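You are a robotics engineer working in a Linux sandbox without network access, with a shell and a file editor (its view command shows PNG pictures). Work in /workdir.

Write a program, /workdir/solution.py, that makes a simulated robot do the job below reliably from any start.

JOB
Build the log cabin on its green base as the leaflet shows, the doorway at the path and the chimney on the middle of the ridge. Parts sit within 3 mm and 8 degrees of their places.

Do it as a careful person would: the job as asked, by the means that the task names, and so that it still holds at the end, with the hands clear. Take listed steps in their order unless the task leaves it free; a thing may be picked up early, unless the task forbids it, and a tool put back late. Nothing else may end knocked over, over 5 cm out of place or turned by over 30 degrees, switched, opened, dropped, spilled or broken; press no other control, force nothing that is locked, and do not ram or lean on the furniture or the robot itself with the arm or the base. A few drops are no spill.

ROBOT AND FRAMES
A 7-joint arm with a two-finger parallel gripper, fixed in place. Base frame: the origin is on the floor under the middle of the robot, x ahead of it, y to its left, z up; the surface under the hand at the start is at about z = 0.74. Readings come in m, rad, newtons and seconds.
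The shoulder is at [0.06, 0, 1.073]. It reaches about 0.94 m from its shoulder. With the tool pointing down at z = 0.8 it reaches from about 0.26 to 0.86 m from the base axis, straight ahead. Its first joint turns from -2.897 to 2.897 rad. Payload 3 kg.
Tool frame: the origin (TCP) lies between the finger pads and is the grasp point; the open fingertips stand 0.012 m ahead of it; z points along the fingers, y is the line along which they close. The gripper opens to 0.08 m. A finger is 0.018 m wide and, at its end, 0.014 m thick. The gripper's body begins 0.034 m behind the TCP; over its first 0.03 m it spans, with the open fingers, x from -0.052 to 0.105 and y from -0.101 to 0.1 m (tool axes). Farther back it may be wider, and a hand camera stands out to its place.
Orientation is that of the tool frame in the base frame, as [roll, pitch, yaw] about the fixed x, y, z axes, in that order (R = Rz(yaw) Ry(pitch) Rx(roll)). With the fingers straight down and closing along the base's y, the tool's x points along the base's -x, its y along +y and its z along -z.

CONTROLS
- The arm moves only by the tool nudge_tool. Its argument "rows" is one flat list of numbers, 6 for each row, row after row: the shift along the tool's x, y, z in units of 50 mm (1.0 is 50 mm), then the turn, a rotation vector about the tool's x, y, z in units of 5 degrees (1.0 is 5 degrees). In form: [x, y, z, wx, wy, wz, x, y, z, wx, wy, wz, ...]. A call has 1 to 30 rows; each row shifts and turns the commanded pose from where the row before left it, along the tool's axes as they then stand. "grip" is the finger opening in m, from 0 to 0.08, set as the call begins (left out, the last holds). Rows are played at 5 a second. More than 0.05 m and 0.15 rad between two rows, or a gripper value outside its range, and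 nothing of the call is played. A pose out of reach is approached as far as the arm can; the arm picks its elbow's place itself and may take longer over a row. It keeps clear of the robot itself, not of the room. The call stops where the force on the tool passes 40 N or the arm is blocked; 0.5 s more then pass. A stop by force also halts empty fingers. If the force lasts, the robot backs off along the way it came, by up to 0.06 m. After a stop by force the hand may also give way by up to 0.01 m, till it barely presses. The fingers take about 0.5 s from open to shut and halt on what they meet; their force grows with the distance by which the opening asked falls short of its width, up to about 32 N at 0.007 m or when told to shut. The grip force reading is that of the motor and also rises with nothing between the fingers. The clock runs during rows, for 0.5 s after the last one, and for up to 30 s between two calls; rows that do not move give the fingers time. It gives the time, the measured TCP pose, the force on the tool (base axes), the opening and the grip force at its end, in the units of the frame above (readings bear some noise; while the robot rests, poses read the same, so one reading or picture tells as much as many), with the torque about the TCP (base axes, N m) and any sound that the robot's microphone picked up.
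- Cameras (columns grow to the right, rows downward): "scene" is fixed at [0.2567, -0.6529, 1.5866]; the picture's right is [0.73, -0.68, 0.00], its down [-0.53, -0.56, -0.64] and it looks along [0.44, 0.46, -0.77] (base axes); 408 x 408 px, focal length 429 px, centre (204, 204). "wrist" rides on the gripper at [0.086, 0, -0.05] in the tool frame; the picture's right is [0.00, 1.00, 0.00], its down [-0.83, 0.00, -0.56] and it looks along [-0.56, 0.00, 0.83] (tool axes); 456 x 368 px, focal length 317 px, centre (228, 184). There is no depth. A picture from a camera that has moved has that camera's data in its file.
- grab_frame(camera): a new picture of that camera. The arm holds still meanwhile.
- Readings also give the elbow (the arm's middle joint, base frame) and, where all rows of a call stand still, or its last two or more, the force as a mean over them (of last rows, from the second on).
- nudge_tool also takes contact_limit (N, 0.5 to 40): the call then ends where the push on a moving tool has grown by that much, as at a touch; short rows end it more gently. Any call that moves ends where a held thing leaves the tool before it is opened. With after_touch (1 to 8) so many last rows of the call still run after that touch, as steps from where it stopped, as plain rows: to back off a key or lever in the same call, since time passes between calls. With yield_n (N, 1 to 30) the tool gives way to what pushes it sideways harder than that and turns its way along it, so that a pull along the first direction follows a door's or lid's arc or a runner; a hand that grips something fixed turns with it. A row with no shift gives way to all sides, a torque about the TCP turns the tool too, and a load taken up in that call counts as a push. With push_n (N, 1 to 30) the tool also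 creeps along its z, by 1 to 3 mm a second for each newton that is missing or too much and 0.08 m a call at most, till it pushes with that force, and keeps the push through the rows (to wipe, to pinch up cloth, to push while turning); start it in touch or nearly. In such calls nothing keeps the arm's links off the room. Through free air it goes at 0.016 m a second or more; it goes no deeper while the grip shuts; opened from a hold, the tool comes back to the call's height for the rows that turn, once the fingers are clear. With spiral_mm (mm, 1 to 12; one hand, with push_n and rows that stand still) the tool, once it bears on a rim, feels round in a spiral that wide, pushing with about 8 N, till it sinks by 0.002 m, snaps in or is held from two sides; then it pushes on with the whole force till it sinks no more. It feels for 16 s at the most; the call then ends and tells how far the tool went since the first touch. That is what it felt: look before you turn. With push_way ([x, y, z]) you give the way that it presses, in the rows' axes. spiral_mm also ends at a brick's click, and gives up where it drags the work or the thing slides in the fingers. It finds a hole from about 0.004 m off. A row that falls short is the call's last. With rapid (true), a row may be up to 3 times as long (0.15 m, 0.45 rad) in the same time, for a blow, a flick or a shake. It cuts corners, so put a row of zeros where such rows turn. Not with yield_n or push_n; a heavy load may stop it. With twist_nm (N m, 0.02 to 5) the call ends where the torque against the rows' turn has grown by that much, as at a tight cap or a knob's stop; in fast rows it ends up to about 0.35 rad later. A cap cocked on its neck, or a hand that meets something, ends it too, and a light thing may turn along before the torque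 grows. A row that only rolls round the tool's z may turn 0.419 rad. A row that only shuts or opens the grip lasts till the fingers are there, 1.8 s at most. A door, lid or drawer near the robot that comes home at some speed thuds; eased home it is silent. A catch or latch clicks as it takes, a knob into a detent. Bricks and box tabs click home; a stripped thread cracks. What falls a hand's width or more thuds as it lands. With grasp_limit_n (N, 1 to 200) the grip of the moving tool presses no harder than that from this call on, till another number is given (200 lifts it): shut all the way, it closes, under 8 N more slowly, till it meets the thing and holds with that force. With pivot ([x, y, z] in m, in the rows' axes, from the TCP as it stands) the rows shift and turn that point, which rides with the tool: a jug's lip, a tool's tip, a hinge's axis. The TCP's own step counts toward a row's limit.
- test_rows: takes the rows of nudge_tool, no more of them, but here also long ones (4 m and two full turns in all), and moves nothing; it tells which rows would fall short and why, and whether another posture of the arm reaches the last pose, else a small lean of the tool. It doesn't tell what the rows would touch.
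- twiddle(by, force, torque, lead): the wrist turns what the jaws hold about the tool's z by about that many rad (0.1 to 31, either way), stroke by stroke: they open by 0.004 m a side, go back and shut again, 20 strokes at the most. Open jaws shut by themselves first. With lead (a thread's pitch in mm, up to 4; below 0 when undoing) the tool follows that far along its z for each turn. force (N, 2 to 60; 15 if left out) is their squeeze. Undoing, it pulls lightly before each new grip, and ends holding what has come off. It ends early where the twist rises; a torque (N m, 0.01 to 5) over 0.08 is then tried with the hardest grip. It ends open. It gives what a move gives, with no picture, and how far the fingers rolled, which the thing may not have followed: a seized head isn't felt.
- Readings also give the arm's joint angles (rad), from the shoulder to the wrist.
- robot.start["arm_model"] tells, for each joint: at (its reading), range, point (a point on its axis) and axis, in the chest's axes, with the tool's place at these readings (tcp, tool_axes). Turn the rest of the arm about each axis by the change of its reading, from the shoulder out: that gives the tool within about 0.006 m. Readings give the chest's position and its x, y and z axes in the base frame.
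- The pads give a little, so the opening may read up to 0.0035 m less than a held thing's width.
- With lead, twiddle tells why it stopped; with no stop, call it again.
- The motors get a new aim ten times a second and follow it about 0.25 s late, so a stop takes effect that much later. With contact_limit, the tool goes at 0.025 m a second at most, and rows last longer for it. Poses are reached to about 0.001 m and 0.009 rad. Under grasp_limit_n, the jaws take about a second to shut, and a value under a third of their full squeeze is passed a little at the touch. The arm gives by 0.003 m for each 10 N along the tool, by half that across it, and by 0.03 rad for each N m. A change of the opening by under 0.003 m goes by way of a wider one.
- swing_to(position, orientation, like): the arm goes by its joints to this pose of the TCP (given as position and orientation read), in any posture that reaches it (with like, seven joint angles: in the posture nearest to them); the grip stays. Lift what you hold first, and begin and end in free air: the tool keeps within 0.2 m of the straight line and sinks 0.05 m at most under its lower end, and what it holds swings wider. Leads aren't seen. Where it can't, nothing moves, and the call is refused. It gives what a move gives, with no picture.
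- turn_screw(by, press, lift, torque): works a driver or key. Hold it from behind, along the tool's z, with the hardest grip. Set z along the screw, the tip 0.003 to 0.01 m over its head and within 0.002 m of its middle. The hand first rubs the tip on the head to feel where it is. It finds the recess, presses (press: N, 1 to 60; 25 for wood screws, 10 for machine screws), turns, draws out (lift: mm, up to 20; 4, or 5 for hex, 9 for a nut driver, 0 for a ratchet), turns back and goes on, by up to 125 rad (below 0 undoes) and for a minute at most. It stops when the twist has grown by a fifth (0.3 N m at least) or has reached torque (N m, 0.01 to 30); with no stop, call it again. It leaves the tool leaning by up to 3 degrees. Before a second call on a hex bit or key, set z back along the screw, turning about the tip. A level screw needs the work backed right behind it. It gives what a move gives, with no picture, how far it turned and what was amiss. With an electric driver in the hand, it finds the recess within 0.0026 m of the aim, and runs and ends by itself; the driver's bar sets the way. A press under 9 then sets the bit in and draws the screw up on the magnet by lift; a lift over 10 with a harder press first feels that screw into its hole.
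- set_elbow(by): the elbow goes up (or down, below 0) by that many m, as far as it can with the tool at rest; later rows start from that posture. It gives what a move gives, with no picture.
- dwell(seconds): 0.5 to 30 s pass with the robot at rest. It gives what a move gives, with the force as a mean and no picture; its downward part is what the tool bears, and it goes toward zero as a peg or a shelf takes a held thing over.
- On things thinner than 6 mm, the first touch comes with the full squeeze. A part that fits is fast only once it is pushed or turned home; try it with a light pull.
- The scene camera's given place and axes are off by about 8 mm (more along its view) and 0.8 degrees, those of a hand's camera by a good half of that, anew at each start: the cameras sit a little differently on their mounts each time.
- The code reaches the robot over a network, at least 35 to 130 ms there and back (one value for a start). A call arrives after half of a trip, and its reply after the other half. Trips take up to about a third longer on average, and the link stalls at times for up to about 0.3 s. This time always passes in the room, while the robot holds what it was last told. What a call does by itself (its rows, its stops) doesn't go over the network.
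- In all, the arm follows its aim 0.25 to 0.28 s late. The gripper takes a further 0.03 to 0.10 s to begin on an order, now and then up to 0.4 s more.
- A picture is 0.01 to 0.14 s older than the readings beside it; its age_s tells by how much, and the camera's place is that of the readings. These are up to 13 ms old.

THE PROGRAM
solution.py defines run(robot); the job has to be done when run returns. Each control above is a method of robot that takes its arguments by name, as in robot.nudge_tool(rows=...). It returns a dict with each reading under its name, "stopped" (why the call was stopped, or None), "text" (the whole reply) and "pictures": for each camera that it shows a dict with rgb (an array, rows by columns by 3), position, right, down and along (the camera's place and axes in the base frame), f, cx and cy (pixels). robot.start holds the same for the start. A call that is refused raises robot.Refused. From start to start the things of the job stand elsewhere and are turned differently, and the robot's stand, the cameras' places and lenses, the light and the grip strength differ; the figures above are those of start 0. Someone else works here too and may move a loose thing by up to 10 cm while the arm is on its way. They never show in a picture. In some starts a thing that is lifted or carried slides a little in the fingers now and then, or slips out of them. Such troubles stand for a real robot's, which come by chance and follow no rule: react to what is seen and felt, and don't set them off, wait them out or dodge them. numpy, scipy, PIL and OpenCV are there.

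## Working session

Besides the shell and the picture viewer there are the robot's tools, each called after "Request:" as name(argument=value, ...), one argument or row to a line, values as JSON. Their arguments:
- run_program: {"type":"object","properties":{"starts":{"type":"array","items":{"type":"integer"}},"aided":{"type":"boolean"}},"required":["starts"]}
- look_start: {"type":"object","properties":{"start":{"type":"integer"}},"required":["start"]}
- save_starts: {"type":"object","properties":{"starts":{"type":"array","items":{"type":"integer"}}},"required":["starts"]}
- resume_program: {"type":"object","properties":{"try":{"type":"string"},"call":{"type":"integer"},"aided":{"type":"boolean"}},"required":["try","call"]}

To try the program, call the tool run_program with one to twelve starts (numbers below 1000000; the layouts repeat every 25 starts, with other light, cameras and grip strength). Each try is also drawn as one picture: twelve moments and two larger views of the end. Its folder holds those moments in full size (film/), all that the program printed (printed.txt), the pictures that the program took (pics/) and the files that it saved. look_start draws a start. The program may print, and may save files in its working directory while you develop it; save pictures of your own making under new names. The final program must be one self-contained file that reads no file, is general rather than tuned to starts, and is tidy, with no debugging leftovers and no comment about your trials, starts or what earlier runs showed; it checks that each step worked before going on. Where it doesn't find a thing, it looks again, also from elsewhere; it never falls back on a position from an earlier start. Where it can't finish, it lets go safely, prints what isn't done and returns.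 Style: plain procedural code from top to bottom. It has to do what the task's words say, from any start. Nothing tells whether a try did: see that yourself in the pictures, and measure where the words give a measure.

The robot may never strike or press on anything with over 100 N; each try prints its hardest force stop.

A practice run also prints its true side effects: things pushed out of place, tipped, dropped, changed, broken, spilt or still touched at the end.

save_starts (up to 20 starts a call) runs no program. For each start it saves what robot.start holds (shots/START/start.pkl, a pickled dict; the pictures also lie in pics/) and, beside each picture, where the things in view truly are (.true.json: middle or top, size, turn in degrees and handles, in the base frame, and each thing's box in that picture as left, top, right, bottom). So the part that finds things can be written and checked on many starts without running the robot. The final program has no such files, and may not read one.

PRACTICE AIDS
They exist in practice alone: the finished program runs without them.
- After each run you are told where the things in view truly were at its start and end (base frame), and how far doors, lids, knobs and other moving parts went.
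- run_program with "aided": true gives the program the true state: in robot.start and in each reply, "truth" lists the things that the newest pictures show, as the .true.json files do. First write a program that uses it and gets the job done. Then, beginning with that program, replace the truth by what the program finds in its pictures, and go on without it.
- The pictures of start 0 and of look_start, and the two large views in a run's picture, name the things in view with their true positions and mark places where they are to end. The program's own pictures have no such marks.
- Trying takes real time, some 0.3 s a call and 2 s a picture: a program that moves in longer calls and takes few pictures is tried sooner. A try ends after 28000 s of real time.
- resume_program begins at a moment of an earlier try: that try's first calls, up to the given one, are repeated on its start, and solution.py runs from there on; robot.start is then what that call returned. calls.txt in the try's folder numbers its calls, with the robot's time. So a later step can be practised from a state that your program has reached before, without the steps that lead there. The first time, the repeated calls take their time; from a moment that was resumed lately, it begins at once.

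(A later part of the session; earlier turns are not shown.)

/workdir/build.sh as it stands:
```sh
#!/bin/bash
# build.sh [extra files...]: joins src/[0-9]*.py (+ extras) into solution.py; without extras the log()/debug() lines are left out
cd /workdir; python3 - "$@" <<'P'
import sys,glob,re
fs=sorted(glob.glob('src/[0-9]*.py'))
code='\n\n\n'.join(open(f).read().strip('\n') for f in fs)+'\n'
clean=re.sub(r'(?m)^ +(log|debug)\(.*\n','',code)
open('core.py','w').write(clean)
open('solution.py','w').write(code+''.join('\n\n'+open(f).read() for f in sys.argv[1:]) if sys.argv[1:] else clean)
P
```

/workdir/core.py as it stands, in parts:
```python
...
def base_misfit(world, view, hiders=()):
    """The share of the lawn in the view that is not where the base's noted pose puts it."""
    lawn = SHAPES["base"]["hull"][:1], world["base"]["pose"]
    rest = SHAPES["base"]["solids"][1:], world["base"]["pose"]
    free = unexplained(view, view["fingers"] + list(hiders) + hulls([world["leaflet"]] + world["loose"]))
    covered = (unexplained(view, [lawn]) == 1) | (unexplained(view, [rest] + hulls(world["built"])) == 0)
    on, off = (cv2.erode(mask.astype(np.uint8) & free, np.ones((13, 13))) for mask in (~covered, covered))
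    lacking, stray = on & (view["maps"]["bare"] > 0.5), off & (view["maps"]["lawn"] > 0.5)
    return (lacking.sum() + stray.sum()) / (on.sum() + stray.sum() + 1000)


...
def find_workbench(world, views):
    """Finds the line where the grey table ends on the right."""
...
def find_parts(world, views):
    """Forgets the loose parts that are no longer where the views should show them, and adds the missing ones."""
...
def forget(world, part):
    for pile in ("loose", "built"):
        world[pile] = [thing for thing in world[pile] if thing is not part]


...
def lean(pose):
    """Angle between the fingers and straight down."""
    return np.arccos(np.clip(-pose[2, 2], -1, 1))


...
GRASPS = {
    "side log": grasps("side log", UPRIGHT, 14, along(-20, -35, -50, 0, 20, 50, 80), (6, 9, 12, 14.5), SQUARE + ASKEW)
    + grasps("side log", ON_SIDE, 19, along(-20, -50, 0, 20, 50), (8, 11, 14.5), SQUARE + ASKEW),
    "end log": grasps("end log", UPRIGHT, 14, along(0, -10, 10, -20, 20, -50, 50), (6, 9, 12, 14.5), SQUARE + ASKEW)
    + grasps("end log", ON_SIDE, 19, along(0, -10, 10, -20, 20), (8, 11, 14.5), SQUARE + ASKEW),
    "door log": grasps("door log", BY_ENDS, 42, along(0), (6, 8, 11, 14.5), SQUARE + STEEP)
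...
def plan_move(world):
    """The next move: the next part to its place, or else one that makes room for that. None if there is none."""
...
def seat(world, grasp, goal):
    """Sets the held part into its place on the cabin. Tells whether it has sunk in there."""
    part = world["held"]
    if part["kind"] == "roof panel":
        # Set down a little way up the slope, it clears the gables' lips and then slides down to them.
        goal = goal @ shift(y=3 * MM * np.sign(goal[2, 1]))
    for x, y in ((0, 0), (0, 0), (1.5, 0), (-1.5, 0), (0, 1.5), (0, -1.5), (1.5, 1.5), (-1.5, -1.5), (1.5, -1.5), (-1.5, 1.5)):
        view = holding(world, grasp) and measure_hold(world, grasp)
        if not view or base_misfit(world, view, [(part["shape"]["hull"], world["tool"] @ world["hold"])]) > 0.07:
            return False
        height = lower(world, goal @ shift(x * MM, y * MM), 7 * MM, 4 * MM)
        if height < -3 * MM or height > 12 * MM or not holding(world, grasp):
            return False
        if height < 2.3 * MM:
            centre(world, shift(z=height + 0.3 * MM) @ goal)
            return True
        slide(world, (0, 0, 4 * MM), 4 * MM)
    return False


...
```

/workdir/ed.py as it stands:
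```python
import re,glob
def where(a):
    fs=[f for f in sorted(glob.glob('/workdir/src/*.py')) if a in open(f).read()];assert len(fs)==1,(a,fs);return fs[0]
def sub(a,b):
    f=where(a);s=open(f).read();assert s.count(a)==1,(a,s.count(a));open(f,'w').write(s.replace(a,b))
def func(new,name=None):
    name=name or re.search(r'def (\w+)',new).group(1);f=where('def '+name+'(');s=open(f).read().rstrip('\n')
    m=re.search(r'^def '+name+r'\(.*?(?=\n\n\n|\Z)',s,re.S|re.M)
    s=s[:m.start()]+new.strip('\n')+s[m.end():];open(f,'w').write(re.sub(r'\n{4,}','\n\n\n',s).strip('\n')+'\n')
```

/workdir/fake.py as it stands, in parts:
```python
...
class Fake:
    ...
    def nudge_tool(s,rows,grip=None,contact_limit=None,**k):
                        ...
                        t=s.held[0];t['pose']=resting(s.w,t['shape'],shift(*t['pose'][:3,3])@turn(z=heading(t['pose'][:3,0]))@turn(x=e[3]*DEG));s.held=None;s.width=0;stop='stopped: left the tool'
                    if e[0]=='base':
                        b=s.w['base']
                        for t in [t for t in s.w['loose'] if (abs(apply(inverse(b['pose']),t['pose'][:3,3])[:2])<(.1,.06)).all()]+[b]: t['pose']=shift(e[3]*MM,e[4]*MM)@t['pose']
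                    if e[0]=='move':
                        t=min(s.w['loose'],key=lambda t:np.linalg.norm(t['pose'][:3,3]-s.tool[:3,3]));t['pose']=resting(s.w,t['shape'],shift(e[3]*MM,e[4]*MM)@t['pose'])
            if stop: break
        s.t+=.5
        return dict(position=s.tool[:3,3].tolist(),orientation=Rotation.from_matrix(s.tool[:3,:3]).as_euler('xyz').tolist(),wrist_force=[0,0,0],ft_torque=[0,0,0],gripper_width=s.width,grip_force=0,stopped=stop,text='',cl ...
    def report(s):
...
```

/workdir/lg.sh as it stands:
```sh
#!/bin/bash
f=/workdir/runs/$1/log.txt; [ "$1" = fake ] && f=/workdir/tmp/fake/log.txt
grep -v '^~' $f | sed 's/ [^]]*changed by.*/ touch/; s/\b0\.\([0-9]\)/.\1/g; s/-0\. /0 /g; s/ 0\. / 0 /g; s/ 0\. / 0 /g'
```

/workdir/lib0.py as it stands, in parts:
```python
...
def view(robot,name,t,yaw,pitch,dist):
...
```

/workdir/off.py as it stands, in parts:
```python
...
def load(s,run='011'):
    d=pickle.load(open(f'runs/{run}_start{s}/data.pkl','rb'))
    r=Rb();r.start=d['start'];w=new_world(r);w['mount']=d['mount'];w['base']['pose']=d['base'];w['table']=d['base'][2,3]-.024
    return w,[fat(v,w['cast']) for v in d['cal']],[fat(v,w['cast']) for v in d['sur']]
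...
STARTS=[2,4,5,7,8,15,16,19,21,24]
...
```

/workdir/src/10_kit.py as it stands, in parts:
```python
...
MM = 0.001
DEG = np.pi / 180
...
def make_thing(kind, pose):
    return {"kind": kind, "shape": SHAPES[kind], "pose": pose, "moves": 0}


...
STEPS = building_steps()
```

```bash
cd /workdir && sed -i 's/gripper_width=s.width/gripper_width=round(s.width,4)/' fake.py; ./lg.sh fake | awk '/^16 roof/{f=1} f' | head -34 | cut -c1-130
```

```text
16 roof panel t 504.5 from [643.6 -409.5 761.5] [0. 0 1.] grasp [-28. 0 12.] [0. 0 -1.] 33 True
   81 close [.1 0 .1 0 -.1 -0.] .95
   82 close [0 0 -.1 0 .2 0.] .97
   83 hold [0 0 -.1 0 .1 0.] .97
   seat [.3 1.2 -1.5 -.1 0 0.] [0, 0, 0] .011800000004709866 stopped: force
   84 check [.2 0 -1.5 0 0 0.] .93
   85 check [.2 0 -1.5 0 0 0.] .93
17 roof panel t 535.3 from [611.2 -560.1 757.6] [-.08 0 1.] grasp [-28. 0 12.] [0. 0 -1.] 33 True
   86 close [0. 0 0 -.3 0 -0.] .94
   87 close [0 0 0 0 .1 0.] .98
   88 hold [0. 0 0 0 0 -0.] .96
   seat [-.64 .38 -.61 .02 -.11 .21] [0, 0, 0] .0118000000368806 stopped: force
   89 FOLLOW [639.5 -93.4 764.5]
   90 check [.6 1.3 1. .3 .3 -.7] .9
   91 search
   92 search
18 chimney t 589.0 from [449.2 -451.2 762.5] [0. .01 1.] grasp [0. 0 17.] [0. 0 -1.] 47 True
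   93 close [.1 0 -.1 -.1 -.2 .3] .85
   94 close [0 0 -.1 -.3 0 -0.] .84
   95 hold [0. 0 0 -.1 0 -0.] .83
   aside .0258000000030114
   96 hold [0. 0 0 0 0 -0.] .84
   97 hold [0 0 0 0 0 -0.] .83
   seat [.02 .02 .62 -.14 .13 -.09] [0, 0, 0] .0258000000030114 stopped: force
   98 FOLLOW [639.5 -93.4 764.5]
   99 check [.5 .5 .4 .2 .1 -.5] .9
   100 search
   101 search
18 chimney t 640.7 from [434.5 -460.3 762.7] [0 0 1.] grasp [0. 0 17.] [0. 0 -1.] 47 True
   102 close [0 0 .2 .2 .1 0.] .87
   103 close [0. .1 -.2 .2 -.1 -.1] .84
   104 hold [0. 0 0 .1 0 -0.] .84
   aside .025800000339875385
   105 hold [0. 0 0 0 0 -0.] .84
```

```bash
cd /workdir && python3 - <<'E'
from ed import *
sub('''    lacking, stray = on & (view["maps"]["bare"] > 0.5), off & (view["maps"]["lawn"] > 0.5)
''','''    lacking, stray = (cv2.morphologyEx(mask & (view["maps"][colour] > 0.5), cv2.MORPH_OPEN, np.ones((5, 5)))
                      for mask, colour in ((on, "bare"), (off, "lawn")))
''')
sub('''world["tool"] @ world["hold"])]) > 0.07:''','''world["tool"] @ world["hold"])]) > 0.07 * part["moves"]:''')
E
./build.sh x_dbg.py; cat > tmp/t6.py <<'E'
import sys; sys.path.insert(0,'/workdir')
from off import *
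def sim(s,w):
    out=[];t=time.time()
    while len(w['built'])<19:
        kind,place=STEPS[len(w['built'])]
        m=plan_move(w)
        if m is None:
            out.append(kind+' NONE');p=[p for p in w['loose'] if p['kind']==kind];p and (forget(w,p[0]),out.append(str((p[0]['pose'][:3,3]/MM).round())+str(p[0]['pose'][2,:3])))
        else:
            g=m['grasp']['pose'];T=m['start']@g
            if not m['final'] or m['grasp']['cost']>0: out.append('%s%d,%d/%d/r%d%s'%(m['part']['kind'][0],g[0,3]/MM,g[2,3]/MM,round(lean(T)/DEG),m['grasp']['slack']*4000,'' if m['final'] else '*'+'esu'[np.argmax(abs(m['goal'][2,:3]))]))
            m['part']['pose']=m['goal'];m['part']['moves']+=1
            if not m['final']: continue
            forget(w,m['part'])
        w['built'].append(make_thing(kind,w['base']['pose']@place))
    print(s,' '.join(out),round(time.time()-t,1),flush=True)
if __name__=='__main__':
  print({k:len(v) for k,v in GRASPS.items()})
  W=pickle.load(open('tmp/W.pkl','rb'))
  for s in STARTS:
    w,C,S=load(s);w['leaflet'],w['boards']=W[s];find_workbench(w,S)
    find_parts(w,S);print('   found',len(w['loose']));sim(s,w)
E
(python3 fake.py 8 | tail -2) & python3 tmp/t6.py; wait
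```

```text
{'side log': 1267, 'end log': 1384, 'door log': 719, 'gable': 464, 'roof panel': 905, 'chimney': 228}
   found 19
2 d0,5/30/r0*u e10,6/1/r0 gable NONE [ 790. -184.  760.][-0.01  0.79  0.61] r0,11/9/r8*u c0,19/48/r0*u 1.2
   found 19
4 d0,11/17/r0 e-10,6/0/r0 r-30,13/20/r21*u 0.8
   found 19
5 d-14,6/17/r0*u d0,14/0/r0 s20,11/5/r8*u r-29,11/5/r0 chimney NONE [ 487. -515.  754.][0.01 1.   0.03] 1.7
   found 19
7 s-21,5/7/r0 g-22,0/20/r0 r-28,11/4/r21*u c0,16/48/r0*u 0.6
FAKE: 603 s 293 calls 0.9 0.6 0.7 0.5 0.3 0.5 1.1 0.7 0.8 0.7 0.9 0.7 1.3 1.2 0.7 1.0 1.5 0.5 0.5
real 88
   found 19
8 d0,12/17/r0*u d-14,6/18/r0*u 0.9
   found 19
15 d-14,6/0/r0*u e-50,14/7/r0 s-20,12/1/r0 s-21,5/7/r0 g-24,5/20/r0 0.9
   found 19
16 d0,5/9/r0 side log NONE [837. 404. 747.][0. 1. 0.] g-2,11/10/r0 r-30,11/16/r0 c0,15/28/r0*u 0.9
   found 18
19 d0,8/2/r0 d0,7/10/r0 s-50,8/9/r8*u s85,6/36/r0*u g20,0/9/r8*u r-30,11/15/r0 chimney NONE 0.9
   found 19
21 d-14,6/17/r0*u s-21,5/10/r0 g-1,6/10/r0 r-45,11/6/r21*u 0.5
   found 19
24 s-36,5/10/r0 s-57,12/34/r15*u g0,6/9/r8*u roof panel NONE [902. 197. 758.][0.08 0.03 1.  ] 0.6
```

```bash
cd /workdir; ls; wc -l src/*
```

```text
build.sh
col.py
core.py
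dv.py
ed.py
fake.py
g1.py
g2.py
g3.py
g4.py
geo.py
lg.sh
lib0.py
mont.py
off.py
pics
runs
shots
solution.py
src
start0
sv.py
tmp
x_collect.py
x_dbg.py
x_probe.py
  263 src/10_kit.py
  172 src/20_arm.py
  273 src/30_see.py
   76 src/40_base.py
  173 src/50_find.py
   50 src/55_survey.py
  179 src/60_plan.py
  173 src/70_move.py
  142 src/80_run.py
 1501 total
```

```bash
cd /workdir; cat src/10_kit.py src/20_arm.py
```

```text
"""Builds the toy log cabin on its green base, in the order of the leaflet.

Parts are found by fitting their outlines to pictures of the hand camera.
Poses are 4 x 4 matrices. Shapes are given in mm, everything else in m and rad.
"""
from itertools import product

import cv2
import numpy as np
from scipy.optimize import linprog
from scipy.spatial.transform import Rotation

MM = 0.001
DEG = np.pi / 180


# ---------------------------------------------------------------- geometry

def shift(x=0.0, y=0.0, z=0.0):
    pose = np.eye(4)
    pose[:3, 3] = x, y, z
    return pose


def turn(x=0.0, y=0.0, z=0.0):
    pose = np.eye(4)
    pose[:3, :3] = cv2.Rodrigues(np.array([x, y, z], float))[0]
    return pose


def inverse(pose):
    back = np.eye(4)
    back[:3, :3] = pose[:3, :3].T
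    back[:3, 3] = -pose[:3, 3] @ pose[:3, :3]
    return back


def apply(pose, points):
    return np.asarray(points) @ pose[:3, :3].T + pose[:3, 3]


def stepped(pose, step):
    """The pose after a shift and a turn (six numbers) in its own axes."""
    return pose @ shift(*step[:3]) @ turn(*step[3:])


def step_between(first, second):
    relative = inverse(first) @ second
    return np.r_[relative[:3, 3], Rotation.from_matrix(relative[:3, :3]).as_rotvec()]


def gap_between(first, second):
    """Distance and angle between two poses."""
    step = step_between(first, second)
    return np.linalg.norm(step[:3]), np.linalg.norm(step[3:])


def heading(vector):
    return np.arctan2(vector[1], vector[0])


def wrap(angle, middle=0.0):
    return (angle - middle + np.pi) % (2 * np.pi) - np.pi + middle


def ramp(value, low, high):
    return np.clip((value - low) / (high - low), 0, 1)


def grid(*axes):
    return np.stack(np.meshgrid(*axes, indexing="ij"), -1).reshape(-1, len(axes))


def prism(polygon, axis, low, high, colour=None):
    """A convex solid: a polygon drawn out along one axis."""
    polygon = np.array(polygon, float)
    if cv2.contourArea(polygon.astype(np.float32), True) < 0:
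        polygon = polygon[::-1]
    sides = np.roll(polygon, -1, 0) - polygon
    normals = np.insert(np.c_[sides[:, 1], -sides[:, 0]], axis, 0, 1)
    normals /= np.linalg.norm(normals, axis=1)[:, None]
    near, far = (np.insert(polygon, axis, end, 1) * MM for end in (low, high))
    along = np.eye(3)[axis]
    edges = []
    for i in range(len(polygon)):
        edges += [(near[i], far[i], normals[i - 1], normals[i]),
                  (near[i - 1], near[i], normals[i - 1], -along),
                  (far[i - 1], far[i], normals[i - 1], along)]
    planes = np.vstack([np.c_[normals, (normals * near).sum(1)],
                        np.r_[-along, -low * MM], np.r_[along, high * MM]])
    return {"planes": planes, "edges": np.array(edges), "corners": np.vstack([near, far]),
            "colour": colour}


def box(x0, x1, y0, y1, z0, z1, colour=None):
    return prism([(y0, z0), (y1, z0), (y1, z1), (y0, z1)], 0, min(x0, x1), max(x0, x1), colour)


def outside(solid, points):
    """How far points lie outside a solid (below zero: inside)."""
    return (points @ solid["planes"][:, :3].T - solid["planes"][:, 3]).max(1)


def first_hit(solids, eye, points):
    """Where the rays from the eye meet the solids; 1 is at the points themselves."""
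    first = np.full(len(points), np.inf)
    for solid in solids:
        normals, offsets = solid["planes"][:, :3], solid["planes"][:, 3]
        slope = normals @ (points - eye).T + 1e-15
        meet = (offsets - normals @ eye)[:, None] / slope
        enter = np.where(slope < 0, meet, 0).max(0)
        leave = np.where(slope > 0, meet, np.inf).min(0)
        first = np.where(enter < leave, np.minimum(first, enter), first)
    return first


# ---------------------------------------------------------------- the kit

COURSE = 9.7        # rise from one layer of logs to the next
HALF_LONG = 71      # from the cabin's middle to an end wall
HALF_WIDE = 40      # from the cabin's middle to a side wall
LAWN = 24           # height of the base
BOARD = 8.8         # height of the boards that the parts are laid out on
APEX = 42.6         # height of a gable
EAVE = 58.4         # from a gable's middle to the lip that holds the roof
RIDGE = 101.9       # from the lawn to where the undersides of the roof meet
SLOPE = 30.4 * DEG


def rounded(half, bottom, top, radius):
    """Cross-section of a log."""
    centres = [(half - radius, top - radius), (radius - half, top - radius),
               (radius - half, bottom + radius), (half - radius, bottom + radius)]
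    return np.array([(y + radius * np.cos(a), z + radius * np.sin(a))
                     for k, (y, z) in enumerate(centres)
                     for a in (k + np.linspace(0, 1, 4)) * np.pi / 2])


def log_solids(half, notches, y=0, sill=False):
    section = rounded(7.1, -9.45, 9.45, 2.7)
    if sill:
        section = np.vstack([section[:8], [(-7.1, 0), (7.1, 0)]])
    cuts = [0.4 - half] + [x + side for x in notches for side in (-8.4, 8.4)] + [half - 0.4]
    thick = [prism(section + (y, 0), 0, a, b, "wood") for a, b in zip(cuts[::2], cuts[1::2])]
    return thick + [box(a, b, y - 7.1, y + 7.1, 0 if sill else -4.5, 4.5, "wood")
                    for a, b in zip(cuts[1::2], cuts[2::2])]


def gable_solids():
    def top(x):
        return x, APEX - abs(x) * np.tan(SLOPE)

    wing = [[(31.8, 4.7), (48.4, 4.7), top(48.4), top(31.8)],
            [(48.4, 0), (EAVE, 0), top(EAVE), top(48.4)],
            [(EAVE, 0), (65.8, 0), (65.8, 9.5), (60.4, 12.6), top(EAVE)]]
    polygons = [[(-31.8, 0), (31.8, 0), top(31.8), top(0), top(-31.8)]]
    polygons += [np.array(polygon) * (side, 1) for polygon in wing for side in (-1, 1)]
    return [prism(np.array(polygon) - (0, APEX / 2), 1, -7.1, 7.1, "red") for polygon in polygons]


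def make_shape(solids, hull, flips):
    """Solids with points along their edges, a coarser hull, and the half turns that keep them alike."""
    samples, colours = [], []
    for solid in solids:
        for start, end, normal_a, normal_b in solid["edges"]:
            length = np.linalg.norm(end - start)
            count = int(np.clip(round(length / (2 * MM)), 1, 8 + length / (6 * MM)))
            points = start + (end - start) * (np.arange(count)[:, None] + 0.5) / count
            for other in solids:
                if other is not solid:
                    points = points[outside(other, points) > (0.1 * MM if other["colour"] == solid["colour"] else -0.1 * MM)]
            samples += [(point, (end - start) / length, normal_a, normal_b) for point in points]
            colours += [solid["colour"]] * len(points)
    corners = np.vstack([solid["corners"] for solid in hull])
    return {"solids": solids, "hull": hull, "samples": np.array(samples),
            "colours": np.array(colours), "corners": corners,
            "radius": np.linalg.norm(corners, axis=1).max(),
            "alike": [np.eye(4)] + [turn(*np.pi * np.eye(3)[axis]) for axis in flips]}


def log_shape(half, notches):
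    return make_shape(log_solids(half, notches), [box(-half, half, -7, 7, -9.5, 9.5)], (0, 1, 2))


# Each part has its origin in the middle, x along its length (the chimney: along its groove)
# and z up. The base has it on the lawn under the cabin's middle, with the path towards -x,
# the leaflet in the middle of its foot, with x pointing away from the reader, and the
# workbench that stands to the right of the table has it on the table's edge.
SHAPES = {
    "side log": log_shape(90, (-HALF_LONG, HALF_LONG)),
    "end log": log_shape(59, (-HALF_WIDE, HALF_WIDE)),
    "door log": log_shape(21, (0,)),
    "gable": make_shape(
        gable_solids(),
        [prism([(-66, -21.3), (66, -21.3), (66, -10), (0, 21.3), (-66, -10)], 1, -7, 7)], (2,)),
    "roof panel": make_shape(
        [box(-101.7, 101.7, -32.3, 32.3, -5.5, -1.5, "green"),
         prism(rounded(6.4, -1.5, 11.6, 2.9), 0, -94.6, 94.6, "wood"),
         box(50, 61, -17.5, 17.5, -11.5, -5.5, "wood"),
         box(-61, -50, -17.5, 17.5, -11.5, -5.5, "wood")],
        [box(-102, 102, -32.5, 32.5, -5.5, -1.5), box(-95, 95, -6.5, 6.5, -1.5, 11.5),
         box(-61, 61, -17.5, 17.5, -11.5, -5.5)], (2,)),
    "chimney": make_shape(
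        [box(-13.4, 13.4, -15.1, 15.1, 16.7, 21.5, "grey")]
        + [prism([(0, -13.4), (y, -21.5), (y, 16.7), (0, 16.7)], 0, -11.9, 11.9, "grey")
           for y in (-13.9, 13.9)],
        [box(-13.5, 13.5, -15.2, 15.2, 16.7, 21.5), box(-12, 12, -14, 14, -21.5, 16.7)], (2,)),
    "base": make_shape(
        [box(-149, 119.2, -84.2, 84.2, -LAWN, 0, "lawn"), box(-148.5, -79, -17, 17, -1, 0.2, "path")]
        + log_solids(90, (-HALF_LONG, HALF_LONG), -HALF_WIDE, sill=True)
        + log_solids(90, (-HALF_LONG, HALF_LONG), HALF_WIDE, sill=True),
        [box(-150, 120, -85, 85, -LAWN, 0), box(-90, 90, -47, -33, 0, 9.5),
         box(-90, 90, 33, 47, 0, 9.5)], ()),
    "leaflet": make_shape(
        [prism([(0, 0), (2, 0), (150, 259), (148, 260)], 1, -210, 210, "paper")],
        [prism([(0, 0), (190, 0), (152, 260), (148, 260)], 1, -210, 210)], ()),
    "site": make_shape([], [box(-92, 92, -62, 62, 0, 150)], ()),
    "workbench": make_shape([], [box(-900, 400, -600, -2, -20, 136), box(-900, 400, -600, -50, 0, 700)], ()),
}

# The ways in which a part may lie, the upright one first.
UPRIGHT, ON_SIDE, ON_END = np.eye(4), turn(x=np.pi / 2), turn(y=np.pi / 2)
LIES = {
    "side log": [UPRIGHT, ON_SIDE],
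    "end log": [UPRIGHT, ON_SIDE],
    "door log": [UPRIGHT, ON_SIDE, ON_END],
    "gable": [turn(x=angle * DEG) for angle in (0, 35, -35, 90, -90)],
    "roof panel": [turn(x=angle * DEG) for angle in (0, 156, -156)],
    "chimney": [UPRIGHT, turn(x=np.pi), turn(x=88 * DEG), turn(y=88 * DEG)],
}


def make_thing(kind, pose):
    return {"kind": kind, "shape": SHAPES[kind], "pose": pose, "moves": 0}


def hulls(things):
    return [(thing["shape"]["hull"], thing["pose"]) for thing in things]


def building_steps():
    """The leaflet's steps: each part with its pose on the base."""
    def across(x, y, z):
        return shift(x * MM, y * MM, z * MM) @ turn(z=np.pi / 2)

    steps = []
    for layer in (1, 3, 5):
        z = layer * COURSE
        if layer < 5:
            steps += [("door log", across(-HALF_LONG, y, z)) for y in (-HALF_WIDE, HALF_WIDE)]
        else:
            steps += [("end log", across(-HALF_LONG, 0, z))]
        steps += [("end log", across(HALF_LONG, 0, z))]
        steps += [("side log", shift(0, y * MM, (z + COURSE) * MM)) for y in (-HALF_WIDE, HALF_WIDE)]
    steps += [("gable", across(x, 0, 6 * COURSE + APEX / 2)) for x in (HALF_LONG, -HALF_LONG)]
    ridge = shift(z=RIDGE * MM)
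    down_slope = EAVE / np.cos(SLOPE) - 32.3
    steps += [("roof panel", ridge @ turn(x=-side * SLOPE) @ shift(0, side * down_slope * MM, 5.5 * MM))
              for side in (1, -1)]
    return steps + [("chimney", ridge @ shift(z=(4 / np.cos(SLOPE) + 13.4) * MM))]


STEPS = building_steps()
# ---------------------------------------------------------------- the arm

DOWN = np.diag([-1.0, 1.0, -1.0, 1.0])
TIP = 12 * MM       # from the grasp point to the fingertips
WIDE_OPEN = 0.08


def hand_body_points():
    """Points on the palm, the cameras and the wrist, in the tool frame."""
    palm = [(x, y, min(-34, 11 - abs(y) / 2)) for x in (-20, 0, 20) for y in np.linspace(-101, 101, 21)]
    flanks = grid((-30, 30), np.linspace(-103, 103, 9), (-60, -85, -112))
    camera = [(x, y, z) for x, z in ((35, -34), (52, -34), (70, -36), (88, -44), (106, -59), (106, -88))
              for y in (-16, 0, 16)]
    bracket = [(x, y, z) for x, z in ((-36, -36), (-53, -45), (-53, -70)) for y in (-36, -18, 0, 18, 36)]
    wrist = [(55 * np.cos(a), 55 * np.sin(a), z)
             for a in np.arange(12) * np.pi / 6 for z in (-130, -180, -230, -290)]
    return np.vstack([palm, flanks, camera, bracket, wrist]) * MM


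HAND_BODY = hand_body_points()
FINGER_GRID = grid((-9, -3, 3, 9), (0, 0.5, 1), (12, 6, 0, -10, -22)) * (MM, 1, MM)


def finger_points(opening):
    points = FINGER_GRID.copy()
    points[:, 1] = opening / 2 + points[:, 1] * (14 * MM + 0.26 * (TIP - points[:, 2]))
    return np.vstack([points, points * (1, -1, 1)])


def finger_solids(opening):
    """The fingers, a little enlarged, for masking them out of pictures."""
    inner = opening / MM / 2 - 0.8
    section = np.array([(inner, 13.5), (inner + 16, 13.5), (inner + 22, -6), (inner + 40, -40), (inner, -40)])
    return [prism(section * (side, 1), 0, -11.5, 11.5) for side in (-1, 1)]


def tool_pose(reading):
    pose = shift(*reading["position"])
    pose[:3, :3] = Rotation.from_euler("xyz", reading["orientation"]).as_matrix()
    return pose


def arm_posture(world, pose):
    """Distance from shoulder to wrist, and the hand's turn away from the arm's plane."""
    along = pose[:3, 2]
    arm = pose[:3, 3] - 0.207 * along - world["shoulder"]
    out = arm - (arm @ along) * along
    stretch = np.hypot(np.linalg.norm(out) - 0.088, arm @ along)
    return stretch, wrap(np.arctan2(-out @ pose[:3, 1], -out @ pose[:3, 0]), 45 * DEG)


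def reachable(world, pose):
    stretch, twist = arm_posture(world, pose)
    outward = pose[:2, 2] @ pose[:2, 3] / np.linalg.norm(pose[:2, 3])
    return 0.235 < stretch < 0.708 and -104 * DEG < twist < 194 * DEG and outward > -0.55


def clearance(world, points, ignore=None):
    """Least distance from points to the table, the walls and the things around."""
    least = points[:, 2].min() - world["table"]
    in_room = apply(inverse(world["leaflet"]["pose"]), points)
    least = min(least, 0.53 - in_room[:, 1].max(), 0.2 - in_room[:, 0].max())
    low, high = points.min(0), points.max(0)
    for thing in [world["workbench"], world["leaflet"], world["base"]] + world["boards"] + world["loose"] + world["built"]:
        shape = thing["shape"]
        corners = apply(thing["pose"], shape["corners"])
        if thing is not ignore and max((corners.min(0) - high).max(), (low - corners.max(0)).max()) < least:
            local = apply(inverse(thing["pose"]), points)
            least = min([least] + [outside(solid, local).min() for solid in shape["hull"]])
    return least


def hand_points(world, opening):
    """Points on the hand and on the part that it holds, in the tool frame."""
    points = [HAND_BODY, finger_points(opening)]
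    if world["held"]:
        points.append(apply(world["hold"], world["held"]["shape"]["samples"][::5, 0]))
    return np.vstack(points)


def play(world, path, **options):
    """Moves the tool through the poses, one a row. Tells whether it went all the way."""
    for first in range(0, len(path), 30):
        poses = [world["aim"]] + path[first:first + 30]
        steps = np.array([step_between(a, b) for a, b in zip(poses, poses[1:])])
        rows = steps / np.repeat([0.05, 5 * DEG], 3)
        reading = world["robot"].nudge_tool(rows=rows.round(6).ravel().tolist(), **options)
        world.update(reading=reading, tool=tool_pose(reading), aim=poses[-1])
        distance, angle = gap_between(world["tool"], world["aim"])
        if reading["stopped"] or distance > 8 * MM or angle > 3 * DEG:
            world["aim"] = world["tool"]
            return False
    return True


def straight(start, goal, pace=0.03):
    """Poses along a straight line, at most one pace apart."""
    step = step_between(start, goal)
    count = int(max(np.linalg.norm(step[:3]) / pace, np.linalg.norm(step[3:]) / 0.1)) + 1
    return [stepped(start, step * (k + 1) / count) for k in range(count)]


def polar(pose):
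    """A tool pose as bearing, radius, height, turn about the vertical and lean (two numbers)."""
    lean = np.cross((0, 0, -1), pose[:3, 2])
    lean *= np.arccos(np.clip(-pose[2, 2], -1, 1)) / max(np.linalg.norm(lean), 1e-9)
    bearing = heading(pose[:3, 3])
    yaw = wrap(heading(-(turn(*-lean) @ pose)[:3, 0]), bearing + 45 * DEG)
    return np.array([bearing, np.hypot(*pose[:2, 3]), pose[2, 3], yaw, lean[0], lean[1]])


def sweep(start, goal):
    """Poses on an arc round the robot that turns the wrist the way its joint allows."""
    first, change = polar(start), polar(goal) - polar(start)
    way = np.linalg.norm([change[0] * (first[1] + max(change[1], 0)), change[1], change[2]])
    count = int(max(way / 0.045, (abs(change[3]) + np.linalg.norm(change[4:])) / 0.14)) + 1
    path = []
    for k in range(count):
        bearing, radius, z, yaw, lean_x, lean_y = first + change * (k + 1) / count
        path.append(shift(radius * np.cos(bearing), radius * np.sin(bearing), z)
                    @ turn(lean_x, lean_y) @ turn(z=yaw) @ DOWN)
    return path


def drawn_in(world, pose):
    """The pose, moved towards or away from the robot as far as the arm's length asks for."""
    outward = pose[:2, 3] / np.linalg.norm(pose[:2, 3])
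    for _ in range(60):
        stretch = arm_posture(world, pose)[0]
        if 0.23 < stretch < 0.711:
            break
        pose = shift(*outward * np.sign(0.5 - stretch) * 3 * MM) @ pose
    return pose


def travel(world, goal, **options):
    """Goes to the goal on the lowest way that keeps the hand and its load clear."""
    start = world["aim"]
    points = hand_points(world, max(options.get("grip", 0), world["reading"]["gripper_width"]))
    floor = world["table"] + (22 if world["held"] else 44) * MM
    best, best_room = None, -np.inf
    for height in start[2, 3] + np.arange(0, 0.3, 0.015):
        up, over = (drawn_in(world, shift(z=max(0, height - pose[2, 3])) @ pose) for pose in (start, goal))
        across = [drawn_in(world, pose) for pose in sweep(up, over)]
        checks = [apply(pose, points) for a, b in zip([up] + across, across) for pose in straight(a, b, 0.016)]
        room = min(min(clearance(world, check), check[:, 2].min() - floor) for check in checks)
        if room > best_room + MM:
            best, best_room = straight(start, up) + [up] + across + [over] + straight(over, goal), room
        if room > 14 * MM:
            break
    return play(world, best, **options)


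def steer(world, goal, points, tolerance):
    """Corrects the aim until these points of the tool frame stand where the goal puts them."""
    for _ in range(8):
        errors = (apply(world["tool"], points) - apply(goal, points)) * (1, 1, 0.5)
        if np.linalg.norm(errors, axis=1).max() < tolerance:
            break
        if not play(world, [stepped(world["aim"], 0.6 * step_between(world["tool"], goal))]):
            return False
    return True


def slide(world, way, pace, **options):
    """Shifts the aim in a straight line."""
    return play(world, straight(world["aim"], shift(*way) @ world["aim"], pace), **options)


def set_grip(world, opening):
    play(world, [world["aim"]] * 4, grip=opening)
    return world["reading"]["gripper_width"]
```

```bash
cd /workdir; cat src/60_plan.py
```

```text
# ---------------------------------------------------------------- choosing the next move

HOVER = 50 * MM     # the hand takes its close look from this far back
BY_ENDS = turn(z=np.pi / 2)


def lean(pose):
    """Angle between the fingers and straight down."""
    return np.arccos(np.clip(-pose[2, 2], -1, 1))


def both_ways(*angles):
    return sorted({sign * angle for angle in angles for sign in (1, -1)})


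def along(*offsets, z=0):
    return [(x, 0, z) for x in offsets]


SQUARE = [(pitch, 0) for pitch in both_ways(0, 10, 20, 30, 40, 45, 50)]
ASKEW = list(product(both_ways(0, 20, 30), both_ways(8, 15, 21)))
STEEP = [(pitch, 0) for pitch in both_ways(60, 90, 125, 135, 180)]


def grasps(kind, frame, width, centres, depths, leans, cost=0):
    """Tool poses on a part. The fingers close along the frame's y; the first centre and depth are the best.

    A grasp is steady enough to build with if it is square, nearly upright, and shows the camera the part's end.
    """
    found = []
    for centre, depth, (pitch, roll) in product(centres, depths, leans):
        pinch = shift(*np.array(centre) * MM) @ frame @ turn(y=pitch * DEG) @ shift(z=depth * MM - TIP) @ DOWN
        pose = pinch @ turn(x=roll * DEG) @ shift(z=-TIP)
        x, _, z = apply(inverse(pose), SHAPES[kind]["corners"]).T
        if min(outside(solid, apply(pose, HAND_BODY)).min() for solid in SHAPES[kind]["hull"]) > 10 * MM:
            found.append({"pose": pose, "square": pinch @ shift(z=-TIP), "width": width * MM,
                          "slack": 0.25 * abs(roll) * MM,
                          "steady": cost == roll == 0 and lean(pose) < 21 * DEG and (x + 0.07 * z).max() < 78 * MM,
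                          "cost": cost + np.linalg.norm(np.subtract(centre, centres[0])) / 25
                          + abs(depth - depths[0]) / 4 + abs(pitch) / 15 + abs(roll) / 5})
    return found


GRASPS = {
    "side log": grasps("side log", UPRIGHT, 14, along(-20, -35, -50, 0, 20, 50, 80), (6, 9, 12, 14.5), SQUARE + ASKEW)
    + grasps("side log", ON_SIDE, 19, along(-20, -50, 0, 20, 50), (8, 11, 14.5), SQUARE + ASKEW),
    "end log": grasps("end log", UPRIGHT, 14, along(0, -10, 10, -20, 20, -50, 50), (6, 9, 12, 14.5), SQUARE + ASKEW)
    + grasps("end log", ON_SIDE, 19, along(0, -10, 10, -20, 20), (8, 11, 14.5), SQUARE + ASKEW),
    "door log": grasps("door log", BY_ENDS, 42, along(0), (6, 8, 11, 14.5), SQUARE + STEEP)
    + grasps("door log", UPRIGHT, 14, along(0, -14, 14), (6, 9, 12), SQUARE + ASKEW + STEEP, cost=2)
    + grasps("door log", ON_SIDE, 19, along(-14, 14), (8, 11), SQUARE + ASKEW, cost=4),
    "gable": grasps("gable", UPRIGHT, 14, along(0) + along(-20, 20, z=-6) + along(-40, 40, z=-10), (7, 12, 17),
                    SQUARE + ASKEW),
    "roof panel": grasps("roof panel", UPRIGHT, 13, along(-28, -45, 0, 25, 50, -70, 70, z=5), (7, 9.5, 12, 14),
                         SQUARE + ASKEW),
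    "chimney": grasps("chimney", BY_ENDS, 27, along(0, z=14), (3, 7), SQUARE + ASKEW + STEEP)
    + grasps("chimney", UPRIGHT, 30, along(0, z=14), (3, 7), SQUARE + ASKEW + STEEP)
    + grasps("chimney", BY_ENDS, 24, along(0, z=-10), (5, 8), STEEP, cost=1)
    + grasps("chimney", UPRIGHT, 28, along(0, z=-14), (5, 8), STEEP, cost=1),
}

# The ways to set a part down for a better grasp, the most helpful first. From a slight tilt it rights itself.
HELPFUL_LIES = {
    "side log": [UPRIGHT, ON_END, ON_SIDE],
    "end log": [UPRIGHT, ON_END, ON_SIDE],
    "door log": [UPRIGHT, turn(x=15 * DEG), ON_SIDE, ON_END],
    "gable": [UPRIGHT],
    "roof panel": [UPRIGHT],
    "chimney": [UPRIGHT, turn(x=10 * DEG), turn(y=10 * DEG), ON_SIDE, ON_END, turn(x=np.pi)],
}


def hand_fits(world, pose, opening, part):
    """Whether the hand can come to this pose and leave it again, and has not failed there before."""
    way = [pose @ shift(z=-back) for back in (0, HOVER / 2, HOVER)]
    return (all(reachable(world, step) for step in way)
            and all(clearance(world, apply(step, finger_points(opening)), part) > 1.4 * MM
                    and clearance(world, apply(step, HAND_BODY), part) > 4 * MM for step in way)
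            and all(abs(apply(pose, HAND_BODY) - apply(failed, HAND_BODY)).max() > 8 * MM for failed in world["failed"]))


def best_access(world, part, poses, grasp, gaps):
    """The easiest way to have the grasp on the part at one of the poses: cost, pose and opening."""
    options = [(np.inf, None, None)]
    for pose in (pose @ alike for pose in poses for alike in part["shape"]["alike"]):
        if lean(pose @ grasp["pose"]) < 58 * DEG:
            stretch, twist = arm_posture(world, pose @ grasp["pose"])
            cost = ramp(stretch, 0.67, 0.71) + ramp(abs(twist - 45 * DEG), 90 * DEG, 150 * DEG)
            for rank, opening in enumerate(grasp["width"] + grasp["slack"] + np.array(gaps) * MM):
                if cost + 0.5 * rank < options[-1][0] and hand_fits(world, pose @ grasp["pose"], opening, part):
                    options.append((cost + 0.5 * rank, pose, opening))
    return options[-1]


def best_move(world, parts, goals, choices):
    """The easiest way to bring one of the parts to one of the goals with one of the grasps, or None."""
    best, least = None, np.inf
    for grasp in sorted(choices, key=lambda grasp: grasp["cost"]):
        if grasp["cost"] >= least:
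            break
        for part in parts:
            taking, start, opening = best_access(world, part, [part["pose"]], grasp, (4,) if grasp["slack"] else (20, 12, 7))
            if grasp["cost"] + taking < least:
                leaving, goal, _ = best_access(world, part, goals, grasp, (4,) if grasp["slack"] else (8,))
                if grasp["cost"] + taking + leaving < least:
                    least = grasp["cost"] + taking + leaving
                    best = {"part": part, "grasp": grasp, "start": start, "opening": opening, "goal": goal, "final": False}
    return best


def free_spots(world, part):
    """Level places with room for the part and the hand, the best first."""
    spots = apply(world["leaflet"]["pose"], grid(np.arange(-0.48, -0.1, 0.02), np.arange(-0.4, 0.38, 0.02), (0,)))
    spots[:, 2] = ground(world, spots)
    others = np.vstack([apply(thing["pose"], thing["shape"]["samples"][::9, 0])
                        for thing in [world["base"]] + world["loose"] if thing is not part])
    room = np.linalg.norm(spots[:, None, :2] - others[:, :2], axis=2).min(1) - part["shape"]["radius"]
    room = np.minimum(room, 0.08)
    for angle in np.arange(12) * np.pi / 6:
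        rim = spots + apply(turn(z=angle), (part["shape"]["radius"] + 8 * MM, 0, 0))
        room[abs(ground(world, rim) - spots[:, 2]) > MM] -= 0.02
    costs = (0.08 * np.linalg.norm(spots - part["pose"][:3, 3], axis=1) - room
             + 0.3 * np.maximum(abs(np.linalg.norm(spots[:, :2], axis=1) - 0.58) - 0.08, 0))
    chosen = []
    for spot in spots[np.argsort(costs)]:
        if len(chosen) < 3 and all(np.linalg.norm(spot - other) > 0.08 for other in chosen):
            chosen.append(spot)
    return chosen


def spare_poses(world, part, lie):
    """The part in this lie on the free spots, turned every way, the least turned first."""
    rise = -apply(lie, part["shape"]["corners"])[:, 2].min()
    yaws = heading(part["pose"][:3, 0]) + np.array([0, 30, -30, 60, -60, 90, -90, 120, -120, 150, -150, 180]) * DEG
    return [shift(*spot + (0, 0, rise)) @ turn(z=yaw) @ lie for spot in free_spots(world, part) for yaw in yaws]


def plan_aside(world, part):
    """A move that brings the part to a free spot, lying better than it does or at least as well, or None."""
    for lie in HELPFUL_LIES[part["kind"]]:
        same = any((part["pose"] @ alike)[2, :3] @ lie[2, :3] > 0.9 for alike in part["shape"]["alike"])
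        if same and part["moves"] > 2:
            return None
        move = best_move(world, [part], spare_poses(world, part, lie), GRASPS[part["kind"]])
        if move or same:
            return move
    return None


def distance_between(first, second, lift=0.0):
    """Least distance from the first thing, lifted by so much, to the second."""
    points = apply(inverse(second["pose"]) @ shift(z=lift) @ first["pose"], first["shape"]["samples"][:, 0])
    return min(outside(solid, points).min() for solid in second["shape"]["hull"])


def uncovered(world, parts):
    """Those of the parts that have no loose part lying on them."""
    return [part for part in parts
            if all(distance_between(part, other, 10 * MM) > -3 * MM for other in world["loose"] if other is not part)]


def plan_move(world):
    """The next move: the next part to its place, or else one that makes room for that. None if there is none."""
    kind, place = STEPS[len(world["built"])]
    site = make_thing("site", world["base"]["pose"])
    in_the_way = [part for part in world["loose"] if distance_between(part, site) < 0]
    wanted = in_the_way or [part for part in world["loose"] if part["kind"] == kind]
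    if len(in_the_way) < 2 and all(part["kind"] == kind for part in wanted):
        steady = [grasp for grasp in GRASPS[kind] if grasp["steady"]]
        move = best_move(world, uncovered(world, wanted), [world["base"]["pose"] @ place], steady)
        if move:
            return dict(move, final=True)
    crowding = [part for part in world["loose"]
                if part["moves"] == 0 and any(part is not other and distance_between(part, other) < 30 * MM for other in wanted)]
    for part in uncovered(world, wanted + crowding + (world["built"][-1:] if in_the_way else [])):
        move = plan_aside(world, part)
        if move:
            return move
    return None
```

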